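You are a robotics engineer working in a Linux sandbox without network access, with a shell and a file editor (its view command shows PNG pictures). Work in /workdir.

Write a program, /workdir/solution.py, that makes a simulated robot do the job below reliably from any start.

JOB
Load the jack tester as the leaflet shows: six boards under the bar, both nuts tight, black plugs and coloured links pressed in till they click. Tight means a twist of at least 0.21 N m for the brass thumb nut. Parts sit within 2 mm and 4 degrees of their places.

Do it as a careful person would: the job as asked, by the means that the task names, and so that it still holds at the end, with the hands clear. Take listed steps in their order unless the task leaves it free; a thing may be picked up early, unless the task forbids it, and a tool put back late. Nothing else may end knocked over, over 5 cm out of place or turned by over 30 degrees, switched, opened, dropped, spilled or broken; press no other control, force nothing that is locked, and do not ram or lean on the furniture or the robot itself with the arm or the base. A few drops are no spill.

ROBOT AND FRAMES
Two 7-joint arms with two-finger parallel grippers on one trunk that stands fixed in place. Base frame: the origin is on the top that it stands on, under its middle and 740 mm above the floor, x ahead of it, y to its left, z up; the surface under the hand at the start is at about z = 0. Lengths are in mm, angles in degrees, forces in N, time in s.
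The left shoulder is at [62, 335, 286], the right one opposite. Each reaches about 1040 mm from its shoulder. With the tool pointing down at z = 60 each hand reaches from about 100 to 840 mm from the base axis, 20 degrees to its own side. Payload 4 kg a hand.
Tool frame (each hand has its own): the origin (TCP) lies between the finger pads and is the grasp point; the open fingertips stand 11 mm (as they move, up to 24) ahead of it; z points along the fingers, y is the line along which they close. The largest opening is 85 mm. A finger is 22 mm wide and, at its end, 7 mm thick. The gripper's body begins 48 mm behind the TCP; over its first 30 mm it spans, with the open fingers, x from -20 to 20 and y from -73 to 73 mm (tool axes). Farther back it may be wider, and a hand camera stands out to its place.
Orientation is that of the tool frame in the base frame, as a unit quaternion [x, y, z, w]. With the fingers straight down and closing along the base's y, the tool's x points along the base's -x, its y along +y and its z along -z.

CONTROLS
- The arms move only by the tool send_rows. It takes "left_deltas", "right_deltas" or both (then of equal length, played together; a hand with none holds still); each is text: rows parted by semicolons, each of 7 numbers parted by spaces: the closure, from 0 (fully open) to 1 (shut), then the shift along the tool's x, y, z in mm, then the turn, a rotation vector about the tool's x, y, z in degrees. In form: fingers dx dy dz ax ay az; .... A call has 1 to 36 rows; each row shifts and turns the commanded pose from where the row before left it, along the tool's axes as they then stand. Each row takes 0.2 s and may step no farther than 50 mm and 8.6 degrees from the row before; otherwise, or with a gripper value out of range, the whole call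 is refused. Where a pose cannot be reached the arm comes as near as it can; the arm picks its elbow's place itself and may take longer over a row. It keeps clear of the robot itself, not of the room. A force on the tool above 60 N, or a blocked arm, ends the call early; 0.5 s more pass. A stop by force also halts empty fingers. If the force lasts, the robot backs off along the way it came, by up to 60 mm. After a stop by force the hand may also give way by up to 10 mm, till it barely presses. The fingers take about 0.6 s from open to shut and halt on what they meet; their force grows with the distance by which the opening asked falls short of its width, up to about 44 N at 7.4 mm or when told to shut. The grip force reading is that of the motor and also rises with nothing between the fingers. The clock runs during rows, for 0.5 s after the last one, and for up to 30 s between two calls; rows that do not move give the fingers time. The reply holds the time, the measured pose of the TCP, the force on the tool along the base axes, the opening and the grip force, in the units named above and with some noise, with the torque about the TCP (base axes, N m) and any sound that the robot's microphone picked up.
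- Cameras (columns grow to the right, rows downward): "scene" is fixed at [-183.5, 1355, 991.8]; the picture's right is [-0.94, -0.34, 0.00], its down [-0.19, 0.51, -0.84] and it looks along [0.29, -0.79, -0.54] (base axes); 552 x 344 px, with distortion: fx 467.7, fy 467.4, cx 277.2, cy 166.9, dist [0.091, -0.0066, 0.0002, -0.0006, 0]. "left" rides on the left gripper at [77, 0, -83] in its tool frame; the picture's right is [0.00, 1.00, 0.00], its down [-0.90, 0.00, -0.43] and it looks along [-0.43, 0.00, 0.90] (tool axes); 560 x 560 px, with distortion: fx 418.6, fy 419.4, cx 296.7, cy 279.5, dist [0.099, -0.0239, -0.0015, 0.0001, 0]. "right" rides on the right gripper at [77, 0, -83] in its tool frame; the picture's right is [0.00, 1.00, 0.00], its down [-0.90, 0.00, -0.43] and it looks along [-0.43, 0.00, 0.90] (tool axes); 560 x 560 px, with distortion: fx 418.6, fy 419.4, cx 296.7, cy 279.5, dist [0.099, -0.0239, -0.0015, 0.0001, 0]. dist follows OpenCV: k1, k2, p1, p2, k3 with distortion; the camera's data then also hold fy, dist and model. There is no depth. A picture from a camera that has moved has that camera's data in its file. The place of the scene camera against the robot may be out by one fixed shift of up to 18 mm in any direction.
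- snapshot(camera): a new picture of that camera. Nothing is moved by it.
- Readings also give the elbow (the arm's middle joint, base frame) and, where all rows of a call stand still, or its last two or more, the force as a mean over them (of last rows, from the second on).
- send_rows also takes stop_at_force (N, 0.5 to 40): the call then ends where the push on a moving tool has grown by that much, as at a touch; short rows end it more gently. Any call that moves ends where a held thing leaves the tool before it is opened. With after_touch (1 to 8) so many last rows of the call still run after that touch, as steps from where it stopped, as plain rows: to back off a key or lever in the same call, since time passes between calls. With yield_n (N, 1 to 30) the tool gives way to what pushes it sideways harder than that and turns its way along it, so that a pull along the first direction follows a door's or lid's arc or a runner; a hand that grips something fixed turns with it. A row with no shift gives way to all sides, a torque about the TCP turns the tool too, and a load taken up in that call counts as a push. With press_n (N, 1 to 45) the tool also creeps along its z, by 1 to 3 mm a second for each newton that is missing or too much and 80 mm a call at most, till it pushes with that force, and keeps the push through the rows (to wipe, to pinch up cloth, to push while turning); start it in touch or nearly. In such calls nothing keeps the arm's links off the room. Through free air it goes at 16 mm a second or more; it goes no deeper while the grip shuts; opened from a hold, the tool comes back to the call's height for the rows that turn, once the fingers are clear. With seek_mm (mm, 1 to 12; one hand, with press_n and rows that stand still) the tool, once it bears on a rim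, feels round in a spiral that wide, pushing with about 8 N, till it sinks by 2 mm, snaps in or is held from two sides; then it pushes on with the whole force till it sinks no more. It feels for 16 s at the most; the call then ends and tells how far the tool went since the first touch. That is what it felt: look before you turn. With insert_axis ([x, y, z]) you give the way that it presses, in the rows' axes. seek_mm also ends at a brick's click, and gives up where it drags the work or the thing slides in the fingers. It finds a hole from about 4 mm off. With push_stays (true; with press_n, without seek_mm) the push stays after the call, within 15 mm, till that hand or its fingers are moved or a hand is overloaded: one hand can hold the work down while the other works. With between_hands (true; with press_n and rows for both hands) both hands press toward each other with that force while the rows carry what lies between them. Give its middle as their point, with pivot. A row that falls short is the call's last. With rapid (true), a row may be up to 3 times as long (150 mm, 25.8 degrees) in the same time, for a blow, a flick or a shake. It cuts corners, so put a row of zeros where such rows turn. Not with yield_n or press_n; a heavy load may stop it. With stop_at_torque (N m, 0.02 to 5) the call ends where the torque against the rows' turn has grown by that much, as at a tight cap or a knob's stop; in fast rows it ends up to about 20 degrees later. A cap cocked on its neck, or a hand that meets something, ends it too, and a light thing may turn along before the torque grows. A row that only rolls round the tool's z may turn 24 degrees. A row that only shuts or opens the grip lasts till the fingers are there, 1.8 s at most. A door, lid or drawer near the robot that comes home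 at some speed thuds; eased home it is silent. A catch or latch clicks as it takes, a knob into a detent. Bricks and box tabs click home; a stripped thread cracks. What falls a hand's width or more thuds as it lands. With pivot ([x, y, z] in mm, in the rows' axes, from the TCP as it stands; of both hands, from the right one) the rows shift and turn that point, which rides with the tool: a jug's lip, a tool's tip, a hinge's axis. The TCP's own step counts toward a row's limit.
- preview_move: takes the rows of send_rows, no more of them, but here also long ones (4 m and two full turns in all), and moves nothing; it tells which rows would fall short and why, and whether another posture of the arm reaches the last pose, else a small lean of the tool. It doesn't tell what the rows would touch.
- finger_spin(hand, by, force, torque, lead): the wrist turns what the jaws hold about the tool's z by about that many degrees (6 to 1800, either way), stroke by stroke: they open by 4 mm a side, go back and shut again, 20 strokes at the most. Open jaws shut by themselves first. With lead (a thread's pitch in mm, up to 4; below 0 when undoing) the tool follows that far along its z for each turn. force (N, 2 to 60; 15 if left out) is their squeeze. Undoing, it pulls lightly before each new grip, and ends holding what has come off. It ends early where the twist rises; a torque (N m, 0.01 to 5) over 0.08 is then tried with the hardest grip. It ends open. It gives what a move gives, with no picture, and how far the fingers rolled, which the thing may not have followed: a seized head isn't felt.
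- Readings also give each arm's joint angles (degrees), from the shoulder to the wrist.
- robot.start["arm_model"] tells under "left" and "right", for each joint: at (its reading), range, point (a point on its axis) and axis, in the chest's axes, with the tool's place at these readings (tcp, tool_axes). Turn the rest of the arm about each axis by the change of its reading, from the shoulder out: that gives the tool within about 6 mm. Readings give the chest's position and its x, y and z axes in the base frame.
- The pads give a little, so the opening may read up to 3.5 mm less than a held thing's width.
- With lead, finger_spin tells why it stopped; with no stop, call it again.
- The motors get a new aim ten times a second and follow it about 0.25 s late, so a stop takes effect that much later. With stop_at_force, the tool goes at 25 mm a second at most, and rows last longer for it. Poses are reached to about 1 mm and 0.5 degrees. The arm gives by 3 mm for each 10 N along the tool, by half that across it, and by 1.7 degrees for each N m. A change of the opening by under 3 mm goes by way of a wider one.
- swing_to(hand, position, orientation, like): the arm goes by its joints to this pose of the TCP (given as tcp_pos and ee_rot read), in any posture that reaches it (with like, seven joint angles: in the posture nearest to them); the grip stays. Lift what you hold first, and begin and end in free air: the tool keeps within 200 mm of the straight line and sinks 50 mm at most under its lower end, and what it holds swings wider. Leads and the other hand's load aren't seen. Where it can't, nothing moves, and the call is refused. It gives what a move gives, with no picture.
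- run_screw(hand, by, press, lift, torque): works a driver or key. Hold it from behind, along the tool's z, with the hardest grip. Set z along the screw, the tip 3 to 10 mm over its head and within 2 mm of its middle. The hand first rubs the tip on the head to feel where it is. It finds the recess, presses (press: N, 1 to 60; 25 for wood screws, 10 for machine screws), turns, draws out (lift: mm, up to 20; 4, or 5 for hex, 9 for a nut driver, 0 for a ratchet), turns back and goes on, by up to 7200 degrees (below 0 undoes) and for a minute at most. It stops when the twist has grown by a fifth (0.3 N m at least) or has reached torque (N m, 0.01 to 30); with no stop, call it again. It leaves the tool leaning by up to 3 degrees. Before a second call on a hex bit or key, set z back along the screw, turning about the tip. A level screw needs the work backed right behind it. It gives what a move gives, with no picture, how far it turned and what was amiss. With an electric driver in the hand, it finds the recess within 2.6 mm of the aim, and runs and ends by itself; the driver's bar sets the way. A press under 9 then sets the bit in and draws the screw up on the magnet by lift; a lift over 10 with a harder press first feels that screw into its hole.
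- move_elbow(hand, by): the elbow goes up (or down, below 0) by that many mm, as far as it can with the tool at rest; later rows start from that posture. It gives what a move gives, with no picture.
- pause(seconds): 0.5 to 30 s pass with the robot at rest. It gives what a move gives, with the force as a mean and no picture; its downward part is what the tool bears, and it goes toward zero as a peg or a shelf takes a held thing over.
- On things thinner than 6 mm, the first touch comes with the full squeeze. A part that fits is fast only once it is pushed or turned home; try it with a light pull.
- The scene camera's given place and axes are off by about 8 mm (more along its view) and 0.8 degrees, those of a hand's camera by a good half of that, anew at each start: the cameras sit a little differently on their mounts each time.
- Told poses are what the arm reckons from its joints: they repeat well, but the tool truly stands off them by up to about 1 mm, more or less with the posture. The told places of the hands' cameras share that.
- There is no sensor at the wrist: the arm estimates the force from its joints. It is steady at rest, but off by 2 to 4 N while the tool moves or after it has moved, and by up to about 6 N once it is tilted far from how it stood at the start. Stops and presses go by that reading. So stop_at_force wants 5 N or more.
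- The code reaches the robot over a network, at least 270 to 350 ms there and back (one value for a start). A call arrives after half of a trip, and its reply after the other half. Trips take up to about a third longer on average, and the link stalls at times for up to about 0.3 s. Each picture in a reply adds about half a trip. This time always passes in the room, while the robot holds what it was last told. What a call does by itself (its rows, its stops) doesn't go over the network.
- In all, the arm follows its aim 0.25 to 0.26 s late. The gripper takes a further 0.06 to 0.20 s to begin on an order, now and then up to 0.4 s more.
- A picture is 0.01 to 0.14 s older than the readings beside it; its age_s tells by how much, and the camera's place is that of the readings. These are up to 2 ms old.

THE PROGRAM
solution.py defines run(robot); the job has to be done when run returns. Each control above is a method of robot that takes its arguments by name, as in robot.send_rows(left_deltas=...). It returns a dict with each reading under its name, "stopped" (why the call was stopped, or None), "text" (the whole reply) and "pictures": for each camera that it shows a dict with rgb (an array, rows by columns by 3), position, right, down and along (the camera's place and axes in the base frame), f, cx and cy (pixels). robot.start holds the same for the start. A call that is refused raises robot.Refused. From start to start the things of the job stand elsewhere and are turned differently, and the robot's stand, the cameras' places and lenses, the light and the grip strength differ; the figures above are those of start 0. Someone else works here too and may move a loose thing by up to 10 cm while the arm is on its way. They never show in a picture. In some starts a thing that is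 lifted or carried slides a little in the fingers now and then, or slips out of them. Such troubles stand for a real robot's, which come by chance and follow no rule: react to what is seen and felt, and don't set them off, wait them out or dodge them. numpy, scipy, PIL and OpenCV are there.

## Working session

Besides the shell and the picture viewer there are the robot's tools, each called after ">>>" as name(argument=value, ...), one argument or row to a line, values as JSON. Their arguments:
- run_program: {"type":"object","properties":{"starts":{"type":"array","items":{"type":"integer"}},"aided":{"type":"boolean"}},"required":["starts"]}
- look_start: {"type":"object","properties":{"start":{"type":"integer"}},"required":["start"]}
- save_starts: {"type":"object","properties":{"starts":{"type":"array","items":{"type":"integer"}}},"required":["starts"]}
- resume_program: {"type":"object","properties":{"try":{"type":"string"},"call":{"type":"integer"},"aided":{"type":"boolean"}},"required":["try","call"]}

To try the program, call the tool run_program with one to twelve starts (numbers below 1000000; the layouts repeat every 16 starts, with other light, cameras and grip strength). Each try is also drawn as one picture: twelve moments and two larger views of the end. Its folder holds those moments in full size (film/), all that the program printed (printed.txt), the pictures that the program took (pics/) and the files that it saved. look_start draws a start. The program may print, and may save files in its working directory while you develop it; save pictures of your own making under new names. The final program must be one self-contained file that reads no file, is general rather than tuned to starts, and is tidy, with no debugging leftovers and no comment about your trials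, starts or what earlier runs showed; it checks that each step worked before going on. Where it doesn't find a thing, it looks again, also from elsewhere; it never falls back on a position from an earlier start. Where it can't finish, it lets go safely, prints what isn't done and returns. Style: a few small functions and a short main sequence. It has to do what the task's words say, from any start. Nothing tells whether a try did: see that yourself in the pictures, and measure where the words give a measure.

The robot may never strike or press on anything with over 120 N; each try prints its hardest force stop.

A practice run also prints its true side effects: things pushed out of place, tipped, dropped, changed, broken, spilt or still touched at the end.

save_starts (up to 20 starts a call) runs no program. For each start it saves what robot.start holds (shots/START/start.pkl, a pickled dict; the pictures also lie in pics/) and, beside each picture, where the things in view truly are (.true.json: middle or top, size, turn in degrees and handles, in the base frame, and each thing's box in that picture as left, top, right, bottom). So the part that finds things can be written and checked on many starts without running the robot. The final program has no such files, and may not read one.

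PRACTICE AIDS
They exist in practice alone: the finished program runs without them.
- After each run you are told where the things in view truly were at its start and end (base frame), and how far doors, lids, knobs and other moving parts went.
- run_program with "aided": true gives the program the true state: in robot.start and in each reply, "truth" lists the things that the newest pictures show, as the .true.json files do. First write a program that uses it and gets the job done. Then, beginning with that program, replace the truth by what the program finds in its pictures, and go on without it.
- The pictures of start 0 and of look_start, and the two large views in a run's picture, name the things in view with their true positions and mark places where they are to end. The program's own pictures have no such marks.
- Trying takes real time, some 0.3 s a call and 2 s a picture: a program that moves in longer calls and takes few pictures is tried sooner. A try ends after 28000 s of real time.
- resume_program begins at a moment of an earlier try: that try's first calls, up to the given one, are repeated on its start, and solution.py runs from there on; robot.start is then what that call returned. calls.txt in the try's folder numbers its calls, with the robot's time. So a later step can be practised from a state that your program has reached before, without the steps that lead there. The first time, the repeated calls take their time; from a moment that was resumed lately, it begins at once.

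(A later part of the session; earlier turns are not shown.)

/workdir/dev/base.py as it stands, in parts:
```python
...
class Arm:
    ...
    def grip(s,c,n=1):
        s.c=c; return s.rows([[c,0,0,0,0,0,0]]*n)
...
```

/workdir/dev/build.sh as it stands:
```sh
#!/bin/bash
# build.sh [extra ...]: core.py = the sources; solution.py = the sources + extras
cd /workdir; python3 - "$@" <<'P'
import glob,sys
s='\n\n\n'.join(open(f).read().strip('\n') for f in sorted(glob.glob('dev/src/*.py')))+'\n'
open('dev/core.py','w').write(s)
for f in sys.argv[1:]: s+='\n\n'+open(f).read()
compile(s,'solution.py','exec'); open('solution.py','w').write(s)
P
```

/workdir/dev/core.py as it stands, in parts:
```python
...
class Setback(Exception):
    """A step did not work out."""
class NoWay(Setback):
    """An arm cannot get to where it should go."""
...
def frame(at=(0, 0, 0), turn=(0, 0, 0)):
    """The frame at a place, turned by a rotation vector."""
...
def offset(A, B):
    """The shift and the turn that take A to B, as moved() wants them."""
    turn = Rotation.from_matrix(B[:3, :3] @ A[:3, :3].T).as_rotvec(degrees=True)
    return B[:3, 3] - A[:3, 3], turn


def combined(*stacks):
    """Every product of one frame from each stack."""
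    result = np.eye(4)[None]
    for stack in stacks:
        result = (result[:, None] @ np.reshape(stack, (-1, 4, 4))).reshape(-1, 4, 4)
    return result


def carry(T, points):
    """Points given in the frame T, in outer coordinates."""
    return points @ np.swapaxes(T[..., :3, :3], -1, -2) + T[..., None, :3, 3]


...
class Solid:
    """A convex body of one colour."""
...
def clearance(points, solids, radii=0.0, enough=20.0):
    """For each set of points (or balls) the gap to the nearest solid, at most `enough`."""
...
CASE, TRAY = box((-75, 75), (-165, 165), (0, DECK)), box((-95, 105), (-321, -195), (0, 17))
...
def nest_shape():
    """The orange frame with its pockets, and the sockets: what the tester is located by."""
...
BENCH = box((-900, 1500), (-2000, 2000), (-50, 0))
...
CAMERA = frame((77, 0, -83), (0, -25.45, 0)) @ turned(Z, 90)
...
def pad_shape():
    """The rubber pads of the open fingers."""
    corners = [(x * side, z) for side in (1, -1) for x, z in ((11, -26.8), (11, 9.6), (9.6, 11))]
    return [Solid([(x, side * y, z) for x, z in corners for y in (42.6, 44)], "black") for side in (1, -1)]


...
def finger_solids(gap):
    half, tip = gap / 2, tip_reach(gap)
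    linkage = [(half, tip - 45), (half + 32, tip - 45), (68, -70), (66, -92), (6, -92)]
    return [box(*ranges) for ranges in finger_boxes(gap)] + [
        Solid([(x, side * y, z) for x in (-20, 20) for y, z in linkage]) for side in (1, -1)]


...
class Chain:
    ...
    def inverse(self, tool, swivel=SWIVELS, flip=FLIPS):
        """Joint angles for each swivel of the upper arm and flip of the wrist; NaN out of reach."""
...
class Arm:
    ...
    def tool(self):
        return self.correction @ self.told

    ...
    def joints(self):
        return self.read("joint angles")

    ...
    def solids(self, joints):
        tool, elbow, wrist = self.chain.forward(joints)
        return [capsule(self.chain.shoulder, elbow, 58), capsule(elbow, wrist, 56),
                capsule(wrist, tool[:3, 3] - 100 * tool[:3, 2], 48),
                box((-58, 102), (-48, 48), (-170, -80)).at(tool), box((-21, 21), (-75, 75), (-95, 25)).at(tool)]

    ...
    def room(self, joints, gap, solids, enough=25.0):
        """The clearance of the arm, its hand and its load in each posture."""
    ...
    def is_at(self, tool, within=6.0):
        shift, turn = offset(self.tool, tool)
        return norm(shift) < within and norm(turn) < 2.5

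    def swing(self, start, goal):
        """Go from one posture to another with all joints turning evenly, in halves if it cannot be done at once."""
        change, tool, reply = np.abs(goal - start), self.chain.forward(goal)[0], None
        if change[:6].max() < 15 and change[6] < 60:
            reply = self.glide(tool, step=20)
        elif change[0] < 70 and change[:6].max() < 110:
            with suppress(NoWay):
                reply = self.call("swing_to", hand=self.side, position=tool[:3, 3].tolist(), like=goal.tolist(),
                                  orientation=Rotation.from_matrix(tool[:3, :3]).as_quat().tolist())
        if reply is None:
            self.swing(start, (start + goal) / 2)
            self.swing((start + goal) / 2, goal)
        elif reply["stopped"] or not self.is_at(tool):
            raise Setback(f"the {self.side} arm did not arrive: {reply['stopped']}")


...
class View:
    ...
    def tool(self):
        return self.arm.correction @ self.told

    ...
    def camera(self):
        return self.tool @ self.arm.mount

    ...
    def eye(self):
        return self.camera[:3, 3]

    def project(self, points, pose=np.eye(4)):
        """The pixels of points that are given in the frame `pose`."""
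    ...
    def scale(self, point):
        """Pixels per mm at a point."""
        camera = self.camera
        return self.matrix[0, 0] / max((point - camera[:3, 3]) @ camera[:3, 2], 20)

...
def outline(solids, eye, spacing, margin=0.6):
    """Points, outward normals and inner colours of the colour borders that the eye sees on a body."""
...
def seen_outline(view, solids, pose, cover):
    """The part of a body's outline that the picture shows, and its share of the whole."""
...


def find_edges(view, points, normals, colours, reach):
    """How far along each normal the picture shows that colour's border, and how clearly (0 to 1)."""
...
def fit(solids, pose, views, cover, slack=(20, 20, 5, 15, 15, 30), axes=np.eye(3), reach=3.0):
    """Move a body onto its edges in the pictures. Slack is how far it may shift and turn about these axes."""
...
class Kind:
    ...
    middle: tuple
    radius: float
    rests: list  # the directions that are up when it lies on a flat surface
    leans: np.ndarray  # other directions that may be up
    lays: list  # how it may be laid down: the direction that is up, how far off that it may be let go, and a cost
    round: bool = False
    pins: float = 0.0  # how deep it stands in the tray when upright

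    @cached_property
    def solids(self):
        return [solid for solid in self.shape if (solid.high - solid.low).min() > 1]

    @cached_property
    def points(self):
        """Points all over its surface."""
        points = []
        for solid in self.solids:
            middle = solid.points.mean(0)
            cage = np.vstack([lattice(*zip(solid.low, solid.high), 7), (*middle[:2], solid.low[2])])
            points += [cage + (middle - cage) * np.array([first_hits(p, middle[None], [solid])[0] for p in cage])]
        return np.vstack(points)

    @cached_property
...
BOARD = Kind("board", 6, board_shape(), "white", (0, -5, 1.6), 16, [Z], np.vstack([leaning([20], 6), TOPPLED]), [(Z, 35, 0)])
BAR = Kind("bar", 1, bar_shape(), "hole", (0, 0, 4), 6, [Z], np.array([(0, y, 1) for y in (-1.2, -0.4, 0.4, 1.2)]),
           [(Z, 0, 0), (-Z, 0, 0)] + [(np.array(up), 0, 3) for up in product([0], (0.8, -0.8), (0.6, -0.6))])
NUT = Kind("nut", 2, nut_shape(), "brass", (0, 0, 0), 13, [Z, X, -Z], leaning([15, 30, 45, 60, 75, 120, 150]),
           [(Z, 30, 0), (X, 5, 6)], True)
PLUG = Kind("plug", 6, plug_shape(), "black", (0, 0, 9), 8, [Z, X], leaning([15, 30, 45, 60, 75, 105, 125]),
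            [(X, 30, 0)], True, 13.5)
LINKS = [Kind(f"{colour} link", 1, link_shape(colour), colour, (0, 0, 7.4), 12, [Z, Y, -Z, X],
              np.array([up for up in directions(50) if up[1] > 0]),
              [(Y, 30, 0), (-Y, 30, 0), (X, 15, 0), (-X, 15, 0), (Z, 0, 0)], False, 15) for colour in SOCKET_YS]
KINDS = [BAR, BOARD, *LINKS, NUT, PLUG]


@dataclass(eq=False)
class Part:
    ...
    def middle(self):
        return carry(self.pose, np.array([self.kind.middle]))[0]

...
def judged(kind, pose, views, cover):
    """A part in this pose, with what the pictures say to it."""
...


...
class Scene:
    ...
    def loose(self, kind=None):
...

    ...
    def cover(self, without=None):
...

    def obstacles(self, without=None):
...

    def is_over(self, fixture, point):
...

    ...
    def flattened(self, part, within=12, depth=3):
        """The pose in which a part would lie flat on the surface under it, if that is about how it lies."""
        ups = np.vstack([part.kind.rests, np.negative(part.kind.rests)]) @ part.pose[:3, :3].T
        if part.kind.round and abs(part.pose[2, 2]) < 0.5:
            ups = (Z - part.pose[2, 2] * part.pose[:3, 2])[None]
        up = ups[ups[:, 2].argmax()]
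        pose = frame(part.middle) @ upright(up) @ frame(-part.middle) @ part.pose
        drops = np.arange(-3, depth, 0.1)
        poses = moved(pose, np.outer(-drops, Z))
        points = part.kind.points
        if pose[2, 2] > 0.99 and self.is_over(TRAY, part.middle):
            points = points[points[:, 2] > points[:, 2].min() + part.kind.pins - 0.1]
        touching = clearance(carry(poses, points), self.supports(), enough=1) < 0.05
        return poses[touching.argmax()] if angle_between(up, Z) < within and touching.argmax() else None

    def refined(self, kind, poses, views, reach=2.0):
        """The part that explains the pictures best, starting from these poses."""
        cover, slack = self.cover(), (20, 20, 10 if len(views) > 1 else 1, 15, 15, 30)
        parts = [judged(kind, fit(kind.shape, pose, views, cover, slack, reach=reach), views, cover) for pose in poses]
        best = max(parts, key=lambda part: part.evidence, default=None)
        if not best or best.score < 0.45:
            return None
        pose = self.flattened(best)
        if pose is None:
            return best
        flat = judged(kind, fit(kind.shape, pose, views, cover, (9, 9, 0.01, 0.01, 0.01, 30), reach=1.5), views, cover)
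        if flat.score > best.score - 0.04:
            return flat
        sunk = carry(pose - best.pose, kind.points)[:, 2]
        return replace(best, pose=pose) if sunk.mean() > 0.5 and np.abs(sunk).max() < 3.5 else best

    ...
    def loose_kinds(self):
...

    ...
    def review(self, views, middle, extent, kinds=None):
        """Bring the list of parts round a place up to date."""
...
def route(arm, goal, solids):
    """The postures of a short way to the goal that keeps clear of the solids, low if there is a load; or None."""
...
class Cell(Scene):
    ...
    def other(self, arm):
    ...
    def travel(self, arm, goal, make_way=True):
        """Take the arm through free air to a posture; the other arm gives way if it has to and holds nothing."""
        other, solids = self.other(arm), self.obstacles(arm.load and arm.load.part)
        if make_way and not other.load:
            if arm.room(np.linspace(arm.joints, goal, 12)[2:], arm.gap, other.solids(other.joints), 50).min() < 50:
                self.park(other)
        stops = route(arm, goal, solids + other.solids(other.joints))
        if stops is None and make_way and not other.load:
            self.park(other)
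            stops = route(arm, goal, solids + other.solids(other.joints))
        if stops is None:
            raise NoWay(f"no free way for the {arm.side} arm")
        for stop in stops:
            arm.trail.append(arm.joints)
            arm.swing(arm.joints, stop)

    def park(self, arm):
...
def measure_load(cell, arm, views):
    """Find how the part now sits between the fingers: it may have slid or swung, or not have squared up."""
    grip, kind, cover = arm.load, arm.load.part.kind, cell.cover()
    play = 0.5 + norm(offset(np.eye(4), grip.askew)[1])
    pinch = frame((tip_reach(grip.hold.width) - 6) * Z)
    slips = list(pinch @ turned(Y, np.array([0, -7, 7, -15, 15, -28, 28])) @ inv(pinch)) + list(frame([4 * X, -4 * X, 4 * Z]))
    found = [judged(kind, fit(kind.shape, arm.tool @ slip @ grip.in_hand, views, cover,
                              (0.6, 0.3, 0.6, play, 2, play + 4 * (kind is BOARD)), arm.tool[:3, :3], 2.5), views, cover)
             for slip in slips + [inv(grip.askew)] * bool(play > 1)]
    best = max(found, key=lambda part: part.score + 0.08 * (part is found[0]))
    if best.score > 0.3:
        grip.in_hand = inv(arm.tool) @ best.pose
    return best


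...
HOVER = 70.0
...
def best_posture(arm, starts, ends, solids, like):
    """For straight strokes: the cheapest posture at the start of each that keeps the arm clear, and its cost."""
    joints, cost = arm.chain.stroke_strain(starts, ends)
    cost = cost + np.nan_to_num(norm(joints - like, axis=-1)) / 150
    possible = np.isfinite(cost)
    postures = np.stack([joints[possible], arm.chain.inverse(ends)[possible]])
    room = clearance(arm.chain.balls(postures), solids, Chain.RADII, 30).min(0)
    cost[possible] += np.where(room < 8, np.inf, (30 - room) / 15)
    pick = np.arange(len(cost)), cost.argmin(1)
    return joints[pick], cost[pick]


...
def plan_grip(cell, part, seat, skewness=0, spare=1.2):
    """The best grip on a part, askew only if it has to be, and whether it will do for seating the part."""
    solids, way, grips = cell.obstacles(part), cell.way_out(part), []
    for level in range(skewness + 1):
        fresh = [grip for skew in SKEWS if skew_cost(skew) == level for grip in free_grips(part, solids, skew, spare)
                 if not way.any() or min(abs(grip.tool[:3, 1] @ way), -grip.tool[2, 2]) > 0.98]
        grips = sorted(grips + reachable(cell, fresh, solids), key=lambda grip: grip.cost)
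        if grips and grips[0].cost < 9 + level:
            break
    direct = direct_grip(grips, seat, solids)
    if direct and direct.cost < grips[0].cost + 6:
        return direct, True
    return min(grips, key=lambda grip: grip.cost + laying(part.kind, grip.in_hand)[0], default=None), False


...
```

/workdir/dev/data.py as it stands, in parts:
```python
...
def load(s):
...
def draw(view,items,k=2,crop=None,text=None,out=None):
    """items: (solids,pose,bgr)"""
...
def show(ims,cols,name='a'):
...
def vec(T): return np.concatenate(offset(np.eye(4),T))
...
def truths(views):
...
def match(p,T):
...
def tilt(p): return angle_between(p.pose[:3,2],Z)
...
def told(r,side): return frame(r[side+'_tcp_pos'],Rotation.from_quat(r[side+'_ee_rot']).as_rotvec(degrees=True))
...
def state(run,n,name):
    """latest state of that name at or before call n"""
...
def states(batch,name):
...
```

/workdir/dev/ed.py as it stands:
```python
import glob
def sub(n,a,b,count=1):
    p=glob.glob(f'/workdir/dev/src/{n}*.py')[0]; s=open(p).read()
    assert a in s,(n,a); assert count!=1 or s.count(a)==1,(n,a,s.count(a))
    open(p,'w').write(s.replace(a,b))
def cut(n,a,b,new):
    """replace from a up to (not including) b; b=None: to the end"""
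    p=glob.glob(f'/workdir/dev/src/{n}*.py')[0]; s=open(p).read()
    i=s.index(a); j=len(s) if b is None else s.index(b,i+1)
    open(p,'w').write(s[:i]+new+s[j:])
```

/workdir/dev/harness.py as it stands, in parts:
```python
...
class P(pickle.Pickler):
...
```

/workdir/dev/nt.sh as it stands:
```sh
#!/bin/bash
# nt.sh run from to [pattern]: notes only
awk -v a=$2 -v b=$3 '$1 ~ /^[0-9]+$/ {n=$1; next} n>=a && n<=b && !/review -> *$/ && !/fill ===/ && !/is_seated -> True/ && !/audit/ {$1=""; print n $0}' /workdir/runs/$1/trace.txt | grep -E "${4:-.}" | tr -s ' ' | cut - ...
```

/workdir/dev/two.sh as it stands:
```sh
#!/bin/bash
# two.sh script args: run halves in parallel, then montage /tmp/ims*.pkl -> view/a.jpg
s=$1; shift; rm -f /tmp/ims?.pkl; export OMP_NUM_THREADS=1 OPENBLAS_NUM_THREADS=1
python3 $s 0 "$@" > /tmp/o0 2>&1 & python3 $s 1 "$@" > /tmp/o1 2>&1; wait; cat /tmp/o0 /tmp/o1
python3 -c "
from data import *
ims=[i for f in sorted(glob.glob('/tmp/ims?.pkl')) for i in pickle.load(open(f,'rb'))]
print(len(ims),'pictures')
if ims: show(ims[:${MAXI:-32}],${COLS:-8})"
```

```bash
cd /workdir/dev; python3 - <<'E'
from ed import *
# nut turned over
sub('50','''KINDS = [BAR, BOARD, *LINKS, NUT, PLUG]
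''','''KINDS = [BAR, BOARD, *LINKS, NUT, PLUG]
NUT_SIDES = np.array([np.eye(4), frame(5 * Z, 180 * X)])  # its head looks the same either way up
''')
sub('50','''    @cached_property
    def sketches(self):''','''    @cached_property
    def body(self):
        """Those of its points that are not on the pins."""
        return self.points[self.points[:, 2] > self.points[:, 2].min() + self.pins - 0.1]

    @cached_property
    def sketches(self):''')
sub('50','''        points = part.kind.points
        if pose[2, 2] > 0.99 and self.is_over(TRAY, part.middle):
            points = points[points[:, 2] > points[:, 2].min() + part.kind.pins - 0.1]
''','''        points = part.kind.body if pose[2, 2] > 0.99 and self.is_over(TRAY, part.middle) else part.kind.points
''')
sub('50','''        parts = [judged(kind, fit(kind.shape, pose, views, cover, slack, reach=reach), views, cover) for pose in poses]
''','''        parts = [judged(kind, fit(kind.shape, pose, views, cover, slack, reach=reach), views, cover)
                 for pose in (combined(poses, NUT_SIDES) if kind is NUT else poses)]
        for part in parts:
            part.evidence += 10 * clearance(carry(part.pose, kind.body) + 2 * Z, [BENCH] + self.fixtures[:2], enough=0)
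''')
sub('65','''    found = [judged(kind, fit(kind.shape, arm.tool @ slip @ grip.in_hand, views, cover,
                              (0.6, 0.3, 0.6, play, 2, play + 4 * (kind is BOARD)), arm.tool[:3, :3], 2.5), views, cover)
             for slip in slips + [inv(grip.askew)] * bool(play > 1)]
''','''    poses = combined(arm.tool, slips + [inv(grip.askew)] * bool(play > 1), grip.in_hand, NUT_SIDES[:1 + (kind is NUT)])
    slack = 0.6, 0.3, 0.6, play, 2, play + 4 * (kind is BOARD)
    found = [judged(kind, fit(kind.shape, pose, views, cover, slack, arm.tool[:3, :3], 2.5), views, cover) for pose in poses]
''')
# arms in each other's way
sub('30','''        elif reply["stopped"] or not self.is_at(tool):
            raise Setback(f"the {self.side} arm did not arrive: {reply['stopped']}")
''','''        elif reply["stopped"]:
            raise Setback(f"the {self.side} arm was stopped: {reply['stopped']}")
        elif not self.is_at(tool):
            raise NoWay(f"the {self.side} arm fell short")
''')
cut('60','''        other, solids = self.other(arm), self.obstacles(arm.load and arm.load.part)''','''        if stops is None:
            raise''','''        other = self.other(arm)
        if make_way and not other.load:
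            if arm.room(np.linspace(arm.joints, goal, 12)[2:], arm.gap, other.solids(other.joints), 51).min() > 50:
                with suppress(NoWay):
                    return self.travel(arm, goal, make_way=False)
            self.park(other)
        stops = route(arm, goal, self.obstacles(arm.load and arm.load.part) + other.solids(other.joints))
''')
sub('70','''    """For straight strokes: the cheapest posture at the start of each that keeps the arm clear, and its cost."""
''','''    """For straight strokes: the cheapest posture at the start of each that leaves room to back off, and its cost."""
''')
sub('70','''    postures = np.stack([joints[possible], arm.chain.inverse(ends)[possible]])
''','''    postures = arm.chain.inverse(np.array([starts, ends, ends @ frame(-HOVER * Z)]))[:, possible]
    postures = np.where(np.isnan(postures), postures[0], postures)
''')
E
./build.sh; python3 lint.py; cat > /tmp/t2.py <<'E'
import sys; sys.path.insert(0,'/workdir/dev')
from data import *
for n in (362,422,483):
    a=state('023_start139',n,'review'); cell=a[0]; cell.review(*a[1:])
    print([(p.kind.name,p.middle.round(1),round(tilt(p)),round(p.score,2),round(p.evidence)) for p in cell.loose(NUT)])
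for n in (378,437):
    cell,arm,views=state('023_start139',n,'measure_load'); b=measure_load(cell,arm,views); print(tilt(b),b.score)
E
python3 /tmp/t2.py; cat t_vis.py t_plan.py
```

```text
undefined set()
209 [(32, 'route'), (28, 'free_grips'), (26, 'look'), (26, 'layings'), (22, 'holds_of'), (21, 'shoves')] maxline 137 lines 2037
[('nut', array([405.3, 387.8,   8. ]), 175, np.float64(0.84), 89)]
[('nut', array([494.9,  16.4,   7.5]), 176, np.float64(0.86), 93)]
[('nut', array([495.9,  15.8,   7.5]), 180, np.float64(0.8), 81)]
0.2562200919363856 0.490945645633637
0.1331607470514815 0.4935650482667813
"""t_vis.py k batch: first surveys vs truth"""
from data import *
cv2.setNumThreads(1)
k=int(sys.argv[1]); ims=[]
for d in sorted(glob.glob(f'../runs/{sys.argv[2]}_start*'))[k::2]:
    run=os.path.basename(d); fs=glob.glob(d+'/states/*_find_parts.pkl')
    if not fs: continue
    n=min(int(os.path.basename(f).split('_')[0]) for f in fs)
    cell,views=state(run,n,'find_parts')[:2]; cell.parts=[]; recal(cell,views); t0=time.process_time(); cell.find_parts(views); T=truths(views)
    got=[match(p,T)[0] for p in cell.parts if match(p,T)[1]<12]
    miss=[t for t in T if not any(t is g for g in got)]; false=[p for p in cell.parts if match(p,T)[1]>=12]
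    print(run,'%.0fs'%(time.process_time()-t0),len(T),'MISS',[(NAMES[t['name']],[int(x) for x in t['centre']]) for t in miss],'FALSE',[(p.kind.name,centre(p).round().astype(int).tolist(),round(float(p.score),2),len(p.views)) for p in false],'off',[(p.kind.name,round(match(p,T)[1])) for p in cell.parts if 3<match(p,T)[1]<12])
    for t in miss:
        c=np.array(t['centre']); vs=sorted([v for v in views if v.shows(c[None]+3*Z,cell.cover())[0]],key=lambda v:-v.scale(c))[:3]
        ims+=[draw(v,[(p.kind.shape,p.pose,(0,0,255)) for p in cell.parts if norm(p.middle-c)<50],2,(c,45),f"{run[9:]} {t['name'][:10]}",200) for v in vs]
pickle.dump(ims,open(f'/tmp/ims{k}.pkl','wb'))
from data import *
seen=set()
for i,(tag,(cell,seats)) in enumerate(x for b in sys.argv[2:] for x in states(b,'fill') if x[0].split(':')[0] not in seen and not seen.add(x[0].split(':')[0])):
    if i%2!=int(sys.argv[1]): continue
    cell.tried_grips=[]; cell.standing=cell.standing+BEHIND
    for a in cell.arms: a.trail=[]; a.readings[a.side+'_joint angles']=a.parked
    S={s.kind:s for st in leaflet_steps(cell.tester) for s in st}; out=[]
    for p in cell.loose():
        t=time.time()
        for spare in (1.2,.2):
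            g,d=plan_grip(cell,p,S[p.kind],4,spare)
            if g: break
        r=None
        if g:
            g.arm.readings[g.arm.side+'_finger_gap']=g.gap; o=cell.other(g.arm)
            r=route(g.arm,g.joints,cell.obstacles()+o.solids(o.joints))
        if not g or r is None or g.cost>9 or spare<1:
            out.append(f"{p.kind.name}{(p.pose-cell.tester)[:3,3].round().astype(int).tolist()}t{tilt(p):.0f}s{p.score:.2f} "+(f"{g.arm.side[0]} w{g.hold.width} c{g.cost:.0f} sp{spare} {'NOROUTE' if r is None else ''}" if g else 'NOGRIP')+f" {time.time()-t:.0f}s")
    print(tag,len(cell.loose()),' | '.join(out).replace(', ',','),flush=True)
```

```bash
cd /workdir/dev; python3 - <<'E'
from ed import *
sub('65',''', grip.in_hand, NUT_SIDES[:1 + (kind is NUT)])''',''', grip.in_hand)''')
E
./build.sh; cat > t_rev.py <<'E'
"""t_rev.py k batch: close looks, old result (from trace) against new"""
from data import *
cv2.setNumThreads(1)
n=0
for i,(tag,a) in enumerate(states(sys.argv[2],'review')):
    if i%2!=int(sys.argv[1]): continue
    cell,views,mid=a[:3]
    if not cell.loose_kinds(): continue
    cell.review(*a[1:]); T=truths(views[::-1])
    for p in cell.loose():
        if set(views)&set(p.views) and norm(p.middle-mid)<40:
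            t,d=match(p,T); n+=1
            if t is None or d>2 or abs(tilt(p)-t['tilt'])>8:
                print(tag,p.kind.name,f"d{d:.1f} t{tilt(p):.0f} true {t and t['tilt']} s{p.score:.2f}",flush=True)
print(n)
E
time timeout 570 ./two.sh t_rev.py 023
```

```text
103:704 blue link d99.0 t107 true None s0.87
103:766 yellow link d99.0 t0 true None s0.94
104:809 yellow link d99.0 t0 true None s0.94
105:642 plug d2.5 t97 true 90 s0.62
105:711 blue link d99.0 t1 true None s0.94
106:771 blue link d99.0 t0 true None s0.88
117:143 board d2.1 t1 true 0 s0.79
118:783 yellow link d99.0 t0 true None s0.91
123:175 board d2.0 t0 true 0 s0.82
123:783 blue link d99.0 t0 true None s0.94
124:915 yellow link d99.0 t0 true None s0.90
126:677 blue link d99.0 t0 true None s0.92
127:224 board d2.4 t1 true 0 s0.66
127:729 blue link d99.0 t1 true None s0.84
127:827 yellow link d99.0 t0 true None s0.72
139:422 nut d99.0 t176 true None s0.86
139:941 yellow link d99.0 t0 true None s0.96
140:792 blue link d99.0 t0 true None s0.91
150
103:727 blue link d99.0 t90 true None s0.83
104:782 blue link d99.0 t0 true None s0.87
106:803 yellow link d99.0 t0 true None s0.93
117:786 blue link d99.0 t0 true None s0.78
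118:746 blue link d99.0 t13 true None s0.89
123:222 board d3.3 t1 true 0 s0.62
123:638 plug d2.1 t91 true 90 s0.76
123:819 yellow link d99.0 t0 true None s0.97
124:879 blue link d99.0 t0 true None s0.85
126:716 yellow link d99.0 t0 true None s0.89
127:187 board d2.2 t1 true 0 s0.72
127:790 blue link d99.0 t0 true None s0.92
139:904 blue link d99.0 t0 true None s0.89
140:826 yellow link d99.0 t0 true None s0.95
148
0 pictures
real	1m45.431s
user	3m5.697s
sys	0m3.520s
```

```bash
cd /workdir/dev; time timeout 570 ./two.sh t_vis.py 023 | cut -c1-330
```

```text
023_start103 44s 16 MISS [] FALSE [('blue link', [404, -341, 18], 0.9, 2), ('yellow link', [490, -206, 20], 0.87, 3)] off []
023_start105 40s 18 MISS [] FALSE [] off [('plug', 5)]
023_start117 40s 18 MISS [] FALSE [] off []
023_start123 41s 17 MISS [] FALSE [('blue link', [55, 82, 20], 0.8, 3)] off [('board', 3)]
023_start126 42s 17 MISS [] FALSE [('blue link', [404, 487, 19], 0.89, 3)] off []
023_start139 36s 17 MISS [] FALSE [('blue link', [55, 83, 20], 0.92, 2)] off []
023_start104 37s 18 MISS [] FALSE [] off []
023_start106 42s 17 MISS [('yellow link', [437, -235, 20])] FALSE [('blue link', [124, -119, 20], 0.73, 3), ('yellow link', [437, -237, 35], 0.8, 2)] off []
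023_start118 42s 18 MISS [] FALSE [] off []
023_start124 34s 17 MISS [('plug', [-21, -316, 7])] FALSE [('blue link', [315, -498, 20], 0.88, 3)] off []
023_start127 46s 16 MISS [] FALSE [('blue link', [146, 75, 20], 0.71, 3), ('yellow link', [383, -255, 19], 0.98, 1)] off []
023_start140 45s 17 MISS [('plug', [-21, -316, 7])] FALSE [('blue link', [316, -498, 19], 0.99, 1), ('plug', [250, -339, 16], 0.66, 1)] off []
6 pictures
real	4m12.277s
user	8m11.424s
sys	0m4.274s
```

```bash
cd /workdir/dev; time timeout 570 ./two.sh t_plan.py 023 | cut -c1-400; ./nt.sh 023_start127 722 825 . 170
```

```text
103:34 18 plug[68,-180,6]t90s0.86 r w43 c11 sp1.2  5s
105:35 18 
117:35 18 plug[15,-331,6]t90s0.76 r w43 c10 sp1.2  2s
123:40 18 plug[-90,-106,6]t90s0.80 r w43 c11 sp1.2  2s | plug[-36,-180,6]t90s0.87 r w43 c10 sp1.2  2s
126:35 18 
139:42 18 bar[171,-162,5]t13s0.98 l w26 c11 sp1.2  2s | plug[-36,-180,6]t90s0.77 r w43 c10 sp1.2  2s | plug[-90,-106,7]t90s0.79 r w43 c10 sp1.2  2s
104:37 18 plug[34,-337,7]t90s0.79 r w43 c10 sp1.2  2s | plug[-36,-187,7]t90s0.82 NOGRIP 16s | plug[-35,-353,7]t91s0.72 r w43 c14 sp1.2  8s
106:34 18 plug[40,-358,7]t87s0.67 r w43 c12 sp1.2  4s
118:34 18 board[-228,209,1]t1s0.83 r w11 c3 sp1.2 NOROUTE 0s | red link[126,-241,7]t90s0.89 r w39 c10 sp1.2  1s | plug[85,-129,6]t90s0.71 r w43 c10 sp0.2  9s | plug[-77,-185,7]t91s0.81 l w43 c9 sp1.2  0s
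124:37 17 plug[176,1,8]t93s0.69 r w13 c5 sp0.2  8s
127:36 18 
140:38 18 plug[178,1,7]t90s0.70 r w13 c5 sp0.2  9s | plug[-15,-185,16]t93s0.65 l w43 c11 sp1.2  2s
0 pictures
729 take bluelink[-168,-21,21]t1s0.84
729 take_hold right w13 gap23 cost0.6 tilt1 skew[0. 0.] at[147.5 74.9 44.9]
749 measure_load -> blue link lean0 nv2 s0.60 [-0.7 0. 0.1 0. -6.9 0. ]
753 lower -> [ 0.5 -0. 17.6 -0.1 -0.1 -0.2]
754 click_in -> False [-0.3 -2.5 5.9 -0.1 -0.2 -0. ]
760 measure_load -> blue link lean7 nv2 s0.58 [ 0. 0. 0.1 0. -0.1 0. ]
766 lower -> [-0.2 0.1 17.5 -0.2 0.2 -0.1]
767 click_in -> False [ 0.1 -2.4 6.7 0.1 0.4 0. ]
773 measure_load -> blue link lean7 nv2 s0.63 [ 0. 0. 0. 0. -0.1 0. ]
778 lower -> [ 0.4 -0.2 17.6 0. 0.3 -0.1]
779 click_in -> False [ 0.2 -2.5 6.1 -0.3 -0.2 -0. ]
781 PRINT Trying again: the blue link did not go in.
781 lay_down
790 shove bluelink[183,-220,20]t0s0.92
790 shove -> False bluelink[183,-220,20]t0s0.92
790 take bluelink[183,-220,20]t0s0.92
790 take_hold left w13 gap23 cost1.0 tilt0 skew[0. 0.] at[ 497.6 -125.3 43.8]
808 measure_load -> blue link lean0 nv2 s0.81 [-0.7 -0. -0.2 0. 0.2 0. ]
814 lower -> [ 0.7 -0.6 6.3 0.1 0.1 -0. ]
815 click_in -> True [ 0.5 -0.7 0.7 -0.3 -0. -0. ]
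real	1m16.463s
user	1m47.988s
sys	0m1.056s
```

```bash
cd /workdir/dev; cat > /tmp/t3.py <<'E'
import sys; sys.path.insert(0,'/workdir/dev')
from data import *
ims=[]
for n in (749,760):
    cell,arm,views=state('023_start127',n,'measure_load'); k=arm.load.part.kind; prior=arm.tool@arm.load.in_hand; b=measure_load(cell,arm,views); print(tilt(b),b.score,judged(k,prior,views,cell.cover()).score,arm.gap)
    for v in views:
        ims+=[draw(v,[],4,(b.pose[:3,3],36),'',340),draw(v,[(k.shape,b.pose,(0,255,0)),(k.shape,prior,(0,0,255))],4,(b.pose[:3,3],36),'',340)]
show(ims,4)
E
python3 /tmp/t3.py
```

```text
7.028006263775686 0.6023108179257368 0.4869191278603462 12.9
0.26123948486824694 0.5759790321923709 0.5721801044155111 12.9
```

View /workdir/view/a.jpg

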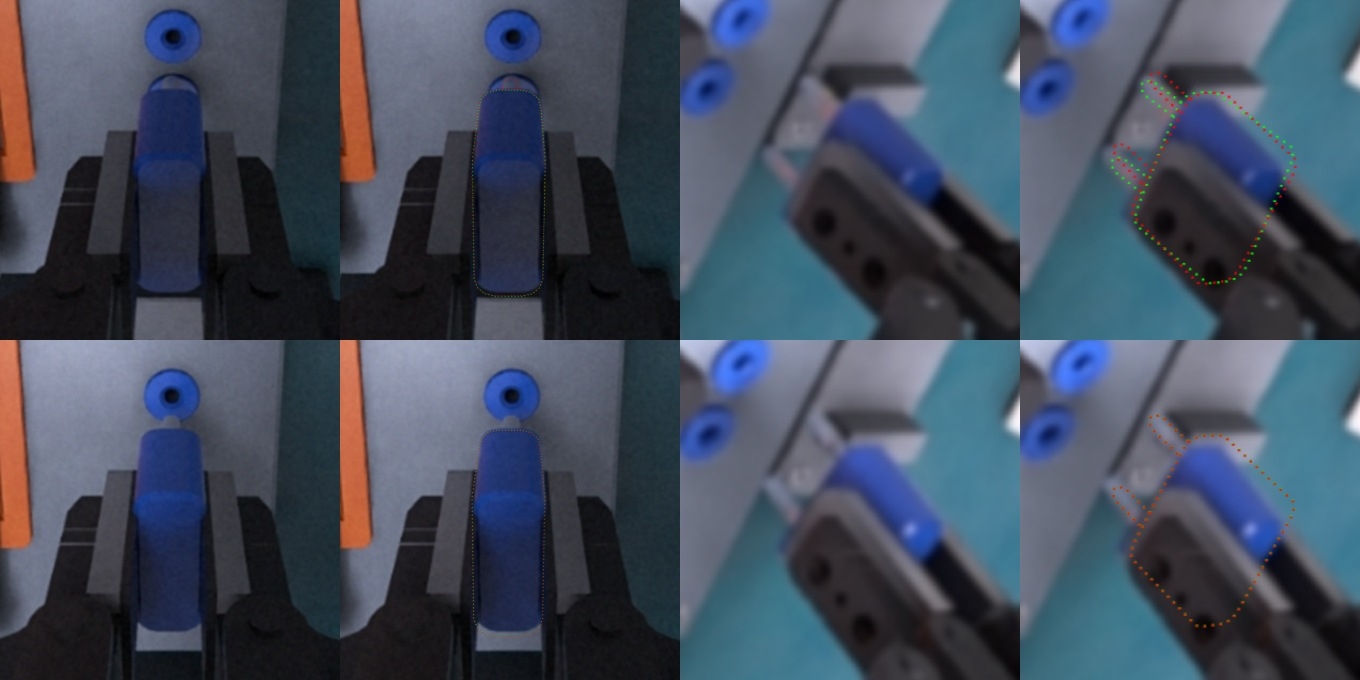

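```bash
cd /workdir/dev; cat src/40_view.py | sed -n 1,98p; cat > /tmp/t3.py <<'E'
import sys; sys.path.insert(0,'/workdir/dev')
from data import *
ims=[]
cell,arm,views=state('023_start127',749,'measure_load'); k=arm.load.part.kind; prior=arm.tool@arm.load.in_hand
for v in views:
    print(v.arm.side,vec(v.told@inv(v.arm.told)),offset(v.arm.told,v.told),norm(v.eye-prior[:3,3]),v.arm.joints,vec(v.arm.correction),vec(inv(CAMERA)@v.arm.mount))
    ims+=[draw(v,[(k.shape,prior,(0,0,255)),(nest_shape(),cell.tester,(0,255,0)),([Solid(s.points,'black') for s in finger_solids(13)[:2]+finger_solids(13)[4:6]],arm.tool,(0,255,255))],2,None,'',800)]
show(ims,2)
E
python3 /tmp/t3.py
```

```text
# ---------------------------------------------------------------- pictures

ANY = (-9, 9)
PALETTE = {  # the mix of red, green and blue that it stands out by; ranges of redness, blueness and brightness
    "white": ((1.8, 0, 0), (-0.12, 0.1), (-0.15, 0.1), (0.25, 9)),
    "paper": ((1, 0, 0), (-0.02, 0.15), (-0.25, -0.07), (-0.4, 9)),
    "steel": ((0.7, 0.3, 0.5), (-0.15, 0.1), (-0.15, 0.1), (-0.3, 9)),
    "pin": ((1, 0, 0), (-0.25, 0.3), (-0.9, 0.1), (-0.9, 9)),
    "black": ((0, -0.5, -0.5), (-0.15, 0.2), (-0.2, 0.2), (-9, -0.35)),
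    "hole": ((-1, 0, 0), ANY, ANY, (-9, 0)),
    "brass": ((1, 0, -1), (-0.1, 0.35), (-1.1, -0.2), ANY),
    "yellow": ((1, 0, -1), (-0.1, 0.25), (-9, -0.2), ANY),
    "orange": ((0, 0, -1), (0.15, 0.9), (-9, -0.15), ANY),
    "red": ((1, -1, 0), (0.4, 9), (-0.2, 0.15), ANY),
    "blue": ((0, -1.5, 1.5), ANY, (0.28, 9), ANY)}
COLOURS = list(PALETTE)
CHANNELS = np.array([entry[0] for entry in PALETTE.values()], np.float32)
RANGES = np.array([entry[1:] for entry in PALETTE.values()], np.float32)


def ramp(value, low, high):
    return np.clip((value - low) / (high - low), 0, 1)


class View:
    """A hand camera's picture, with where it was taken from."""

    def __init__(self, picture, tool, arm, gap, blockers):
        self.rgb, self.arm = cv2.GaussianBlur(picture["rgb"], (0, 0), 0.6), arm
        self.brightness = float(np.percentile(self.rgb[::4, ::4, 1], 55))
        self.matrix = np.array([[picture["f"], 0, picture["cx"]],
                                [0, picture.get("fy", picture["f"]), picture["cy"]], [0, 0, 1]])
        self.lens = np.array(picture.get("dist", np.zeros(5)), float)
        axes = np.array([picture["right"], picture["down"], picture["along"]]).T
        self.told = frame(tool[:3, 3], Rotation.from_matrix(axes @ CAMERA[:3, :3].T).as_rotvec(degrees=True))
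        self.blockers = blockers + placed(finger_solids(round(gap)), self.tool)

    @property
    def tool(self):
        return self.arm.correction @ self.told

    @property
    def camera(self):
        return self.tool @ self.arm.mount

    @property
    def eye(self):
        return self.camera[:3, 3]

    def project(self, points, pose=np.eye(4)):
        """The pixels of points that are given in the frame `pose`."""
        x, y, depth = np.moveaxis(carry((inv(self.camera) @ pose).astype(points.dtype), points), -1, 0)
        x, y = x / np.maximum(depth, 5), y / np.maximum(depth, 5)
        k1, k2, p1, p2, k3 = self.lens.tolist()
        (fx, _, cx), (_, fy, cy), _ = self.matrix.tolist()
        r2 = np.minimum(x * x + y * y, 1.3)
        swell = 1 + r2 * (k1 + r2 * (k2 + r2 * k3)) + 2 * (p1 * y + p2 * x)
        return np.stack([(x * swell + p2 * r2) * fx + cx, (y * swell + p1 * r2) * fy + cy], -1)

    def on_level(self, pixels, height):
        """The points at a height that these pixels show."""
        flat = cv2.undistortPoints(np.reshape(pixels, (-1, 1, 2)).astype(float), self.matrix, self.lens)[:, 0]
        return self.slid(carry(self.camera, np.c_[flat, np.ones(len(flat))]), height)

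    def slid(self, points, height):
        """Points moved along their lines of sight to a height."""
        eye = self.eye
        return eye + (points - eye) * ((height - eye[2]) / np.minimum(points[..., 2] - eye[2], -0.02))[..., None]

    def shows(self, points, cover=()):
        """Which points are in the picture and not behind anything."""
        pixels = self.project(points)
        framed = ((pixels >= 3) & (pixels < np.array(self.rgb.shape[1::-1]) - 3)).all(-1)
        return framed & ~hidden(self.eye, points, self.blockers + list(cover))

    def scale(self, point):
        """Pixels per mm at a point."""
        camera = self.camera
        return self.matrix[0, 0] / max((point - camera[:3, 3]) @ camera[:3, 2], 20)

    def merit(self, point):
        """How well the picture can show a point: near is good, and from straight above there is glare."""
        return self.scale(point) * (0.5 + ramp(angle_between(self.eye - point, Z), 10, 25))

    def sample(self, pixels):
        """The colours at these pixels, without the camera's cast."""
        flat = pixels.reshape(-1, pixels.shape[-2], 2).astype(np.float32)
        values = cv2.remap(self.rgb, flat, None, cv2.INTER_LINEAR, borderValue=(0, 255, 0))
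        return values.reshape(pixels.shape[:-1] + (3,)) * self.arm.gains

    def likeness(self, samples, colours):
        """How well samples fit colours of the palette, from 0 to 1."""
        red, green, blue = np.moveaxis(np.log(samples + 6), -1, 0)
        traits = red - green, blue - green, green - float(np.log(self.brightness + 6))
        off = np.float32(0)
        for n, (trait, soft) in enumerate(zip(traits, (0.15, 0.13, 0.45))):
            off = np.maximum(off, np.maximum(RANGES[:, n, 0][colours] - trait, trait - RANGES[:, n, 1][colours]) / soft)
        return 1 - np.minimum(off, 1)
right [ 0.18  0.22 -0.31 -0.    0.01 -0.03] (array([ 0.21,  0.06, -0.4 ]), array([-0.  ,  0.01, -0.03])) 141.89787252070462 [ 46.9  33.   -1.5 102.2   1.   45.   41. ] [-0.04  0.28 -0.02  0.   -0.   -0.09] [ 0.84 -1.79 -9.99  0.12  0.23 -0.27]
left [ 0.04  0.26  0.39 -0.03  0.11  0.03] (array([0.43, 0.45, 0.05]), array([-0.03,  0.11,  0.03])) 377.6193386047872 [114.6   7.8  -4.7 133.9  43.5  68.5  99. ] [ 0.04 -0.28  0.01  0.   -0.    0.09] [ 5.21  6.12  1.15 -0.2   0.23 -0.51]
```

View /workdir/view/a.jpg

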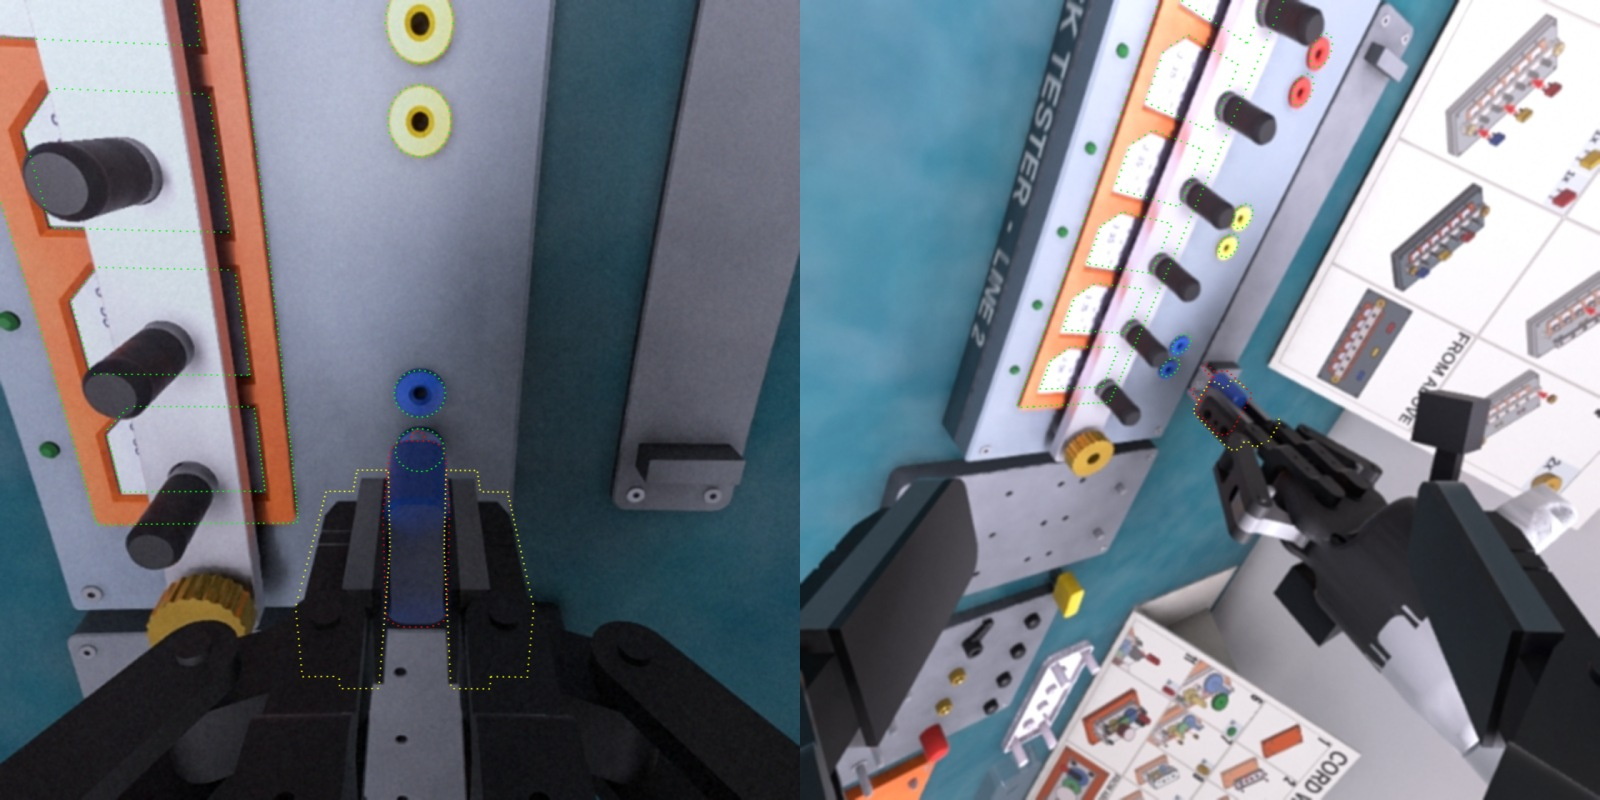

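```bash
cd /workdir/dev; cat > t_anch.py <<'E'
from data import *
cv2.setNumThreads(1)
out={}
for i,(tag,(cell,arm,views)) in enumerate(states(sys.argv[2],'measure_load')):
    s=int(tag.split(':')[0])
    if s%2!=int(sys.argv[1]): continue
    cover=[solid for part in cell.parts for solid in part.solids()]; P=(arm.tool@arm.load.in_hand)[None,:3,3]
    for v in views[1:]:
        seen=fit(nest_shape(),cell.tester,[v],cover,(5,5,0.3,0.02,0.02,0.5),reach=5)
        d=norm(v.project(carry(seen@inv(cell.tester),P))-v.project(P))/v.scale(P[0])
        out.setdefault((s,v.arm.side,str(vec(inv(CAMERA)@v.arm.mount).round(1))),[]).append((int(norm(v.eye-P)),round(float(d),1)))
for k,v in out.items(): print(*k,len(v),'med',np.median([d for _,d in v]).round(1),[x for x in v if x[1]>0.7])
E
./two.sh t_anch.py 023
```

```text
104 right [ 0.7  0.6 -5.9  0.1  0.5  0.3] 9 med 0.2 []
104 left [ 2.2 -1.1  4.9 -0.2  0.2 -0.2] 9 med 0.2 []
106 right [ 4.9  6.1 -3.8 -0.3 -0.6 -0.4] 12 med 0.2 []
106 left [ 0.7  5.2 -4.4  0.   0.2 -0.4] 6 med 0.1 []
118 right [ 1.2  0.7 -1.8  0.1  0.3 -0.2] 8 med 0.1 []
118 left [ 1.3  2.2  4.6 -0.6  0.5  0.1] 11 med 0.1 []
124 right [ 4.2  6.  -3.7  0.1  0.1 -0.2] 10 med 0.2 [(372, 0.8), (391, 1.8)]
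124 left [ 2.2 -1.8  1.8  0.3 -0.1 -0.1] 8 med 0.2 [(374, 1.0)]
126 right [-3.   4.4  5.8 -0.4  0.   0.2] 15 med 0.1 []
126 left [-0.7  2.8 -3.2  0.6  0.3  0.3] 3 med 0.1 []
140 left [ 3.3  6.1 -8.5 -0.2 -0.1 -0.2] 9 med 0.2 []
140 right [-2.1 -0.7  1.8  0.1 -0.   0.4] 9 med 0.2 []
103 left [ 5.4  6.  13.1  0.3 -0.4 -0.1] 5 med 0.1 []
103 right [-3.   1.9  0.7 -0.  -0.1 -0.2] 13 med 0.1 []
105 left [ 0.4 -5.1  6.5  0.3 -0.8 -0.3] 10 med 0.0 []
105 right [ 1.7 -1.  -1.3  0.3 -0.2  0. ] 8 med 0.1 []
117 right [-3.8 -1.5  1.7 -0.3  0.4 -0.5] 10 med 0.2 []
117 left [ 2.1  2.8 -1.6 -0.1  0.4  0.1] 8 med 0.2 []
123 right [ 2.2  4.4 -7.1  0.6 -0.2  0.3] 10 med 0.1 []
123 left [-1.4 -2.4 -6.6 -0.2 -0.1 -0. ] 7 med 0.2 [(290, 1.5), (377, 1.4)]
127 right [  0.8  -1.8 -10.    0.1   0.2  -0.3] 11 med 0.1 []
127 left [ 5.2  6.1  1.2 -0.2  0.2 -0.5] 10 med 0.6 [(286, 1.4), (226, 0.8), (377, 1.7), (377, 2.2), (377, 2.1)]
139 right [2.2 1.5 0.8 0.6 0.2 0.3] 13 med 0.2 []
139 left [-2.6  3.   1.3 -0.  -0.3 -0. ] 11 med 0.1 []
0 pictures
```

```bash
cd /workdir/dev; grep -n "def recal" -A12 data.py; cat > /tmp/t3.py <<'E'
import sys; sys.path.insert(0,'/workdir/dev')
from data import *
ims=[]
for s in (103,104,105,106,117,118,123,124,126,127,139,140):
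    run=f'023_start{s}'; n=min(int(os.path.basename(f).split('_')[0]) for f in glob.glob(f'../runs/{run}/states/*_find_parts.pkl'))
    cell,views=state(run,n,'find_parts')[:2]; views=views[::-1][:6]
    for arm in cell.arms:
        vs=[v for v in views if v.arm is arm]; v=vs[0]; res=[]
        for w in vs:
            b=seen_outline(w,nest_shape(),cell.tester,[]); m,sc,cl=find_edges(w,carry(cell.tester,b[0]),b[1]@cell.tester[:3,:3].T,b[2],3); res.append(np.abs(m[cl>.5]).mean())
        b=outline(pad_shape(),arm.mount[:3,3],1); m,sc,cl=find_edges(v,carry(v.tool,b[0]),b[1]@v.tool[:3,:3].T,b[2],3)
        print(s,arm.side,np.round(res,2),'pads',(np.abs(m[cl>.5])<1).mean().round(2),(cl>.5).mean().round(2),[int(norm(w.eye-cell.tester[:3,3])) for w in vs],[int(np.degrees(np.arctan2(w.camera[1,0],w.camera[0,0]))) for w in vs])
        if s==127: ims+=[draw(w,[(pad_shape(),w.tool,(0,255,255)),(nest_shape(),cell.tester,(0,255,0))],2,None,'',760) for w in vs[:2] if arm.side=='left']
show(ims,2)
E
python3 /tmp/t3.py
```

```text
95:def recal(cell,views):
96-    for a in cell.arms:
97-        vs=sorted([v for v in views if v.arm is a],key=lambda v:v.n)[:3]; a.correction=np.eye(4); a.mount=CAMERA
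98-        a.correction=cell.tester@inv(calibrate(a,vs,cell.tester))
99-def dry(cell):
100-    """make the arms move without a robot"""
101-    def put(a,q):
102-        T=a.chain.forward(q)[0]; a.readings.update({a.side+'_joint angles':q,a.side+'_tcp_pos':T[:3,3],a.side+'_ee_rot':Rotation.from_matrix(T[:3,:3]).as_quat()})
103-    def swing(a,s,q): put(a,q); print('   swing',a.side,q.round().astype(int),a.told[:3,3].round())
104-    Arm.swing=swing; Arm.set_gap=lambda a,g:a.readings.update({a.side+'_finger_gap':g})
105-    class V:
106-        def __init__(s,a): s.eye=(a.tool@a.mount)[:3,3]
107-    Cell.snap=lambda c,a:V(a)
103 left [0.38 0.3  0.29] pads 0.91 0.82 [261, 268, 271] [161, 138, 59]
103 right [0.35 0.32 0.3 ] pads 0.92 0.87 [276, 283, 277] [30, 89, 11]
104 left [0.33 0.28 0.38] pads 0.9 0.85 [279, 270, 274] [90, -179, -179]
104 right [0.3  0.29 0.48] pads 0.95 0.89 [283, 285, 270] [119, -139, -92]
105 left [0.43 0.34 0.31] pads 0.9 0.71 [272, 272, 276] [49, 150, 150]
105 right [0.23 0.32 0.28] pads 0.92 0.9 [281, 278, 284] [138, -149, -109]
106 left [0.46 0.32 0.26] pads 0.92 0.86 [279, 291, 284] [150, 90, 169]
106 right [0.39 0.28 0.25] pads 0.93 0.83 [281, 288, 281] [30, 89, 11]
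117 left [0.32 0.27 0.3 ] pads 0.97 0.81 [277, 282, 286] [160, 139, 60]
117 right [0.28 0.26 0.26] pads 0.92 0.85 [275, 282, 276] [30, 90, 11]
118 left [0.36 0.29 0.38] pads 0.97 0.81 [268, 277, 279] [160, 101, 139]
118 right [0.28 0.27 0.27] pads 0.92 0.86 [278, 286, 279] [30, 90, 11]
123 left [0.79 0.54 0.33] pads 0.92 0.9 [284, 284, 289] [59, -11, 59]
123 right [0.33 0.33 0.41] pads 0.93 0.84 [284, 291, 282] [30, 89, -18]
124 left [0.31 0.33 0.28] pads 0.9 0.86 [281, 276, 275] [49, 149, 149]
124 right [0.67 0.35 0.36] pads 0.91 0.88 [280, 279, 288] [-10, 60, 131]
126 left [0.37 0.43 0.4 ] pads 0.94 0.9 [290, 276, 287] [71, 0, 160]
126 right [0.38 0.44 0.44] pads 0.9 0.85 [276, 270, 257] [59, -30, -123]
127 left [0.38 0.94 0.6 ] pads 0.89 0.86 [276, 277, 264] [60, -40, -56]
127 right [0.35 0.35 0.39] pads 0.94 0.86 [287, 294, 287] [29, 90, 11]
139 left [0.3  0.28 0.25] pads 0.89 0.87 [277, 275, 282] [90, 19, -29]
139 right [0.71 0.47 0.29] pads 0.85 0.89 [274, 282, 280] [18, 78, 0]
140 left [0.28 0.68 0.6 ] pads 0.9 0.96 [295, 282, 289] [60, 161, 139]
140 right [0.34 0.34 0.35] pads 0.93 0.87 [279, 273, 279] [59, 179, -150]
```

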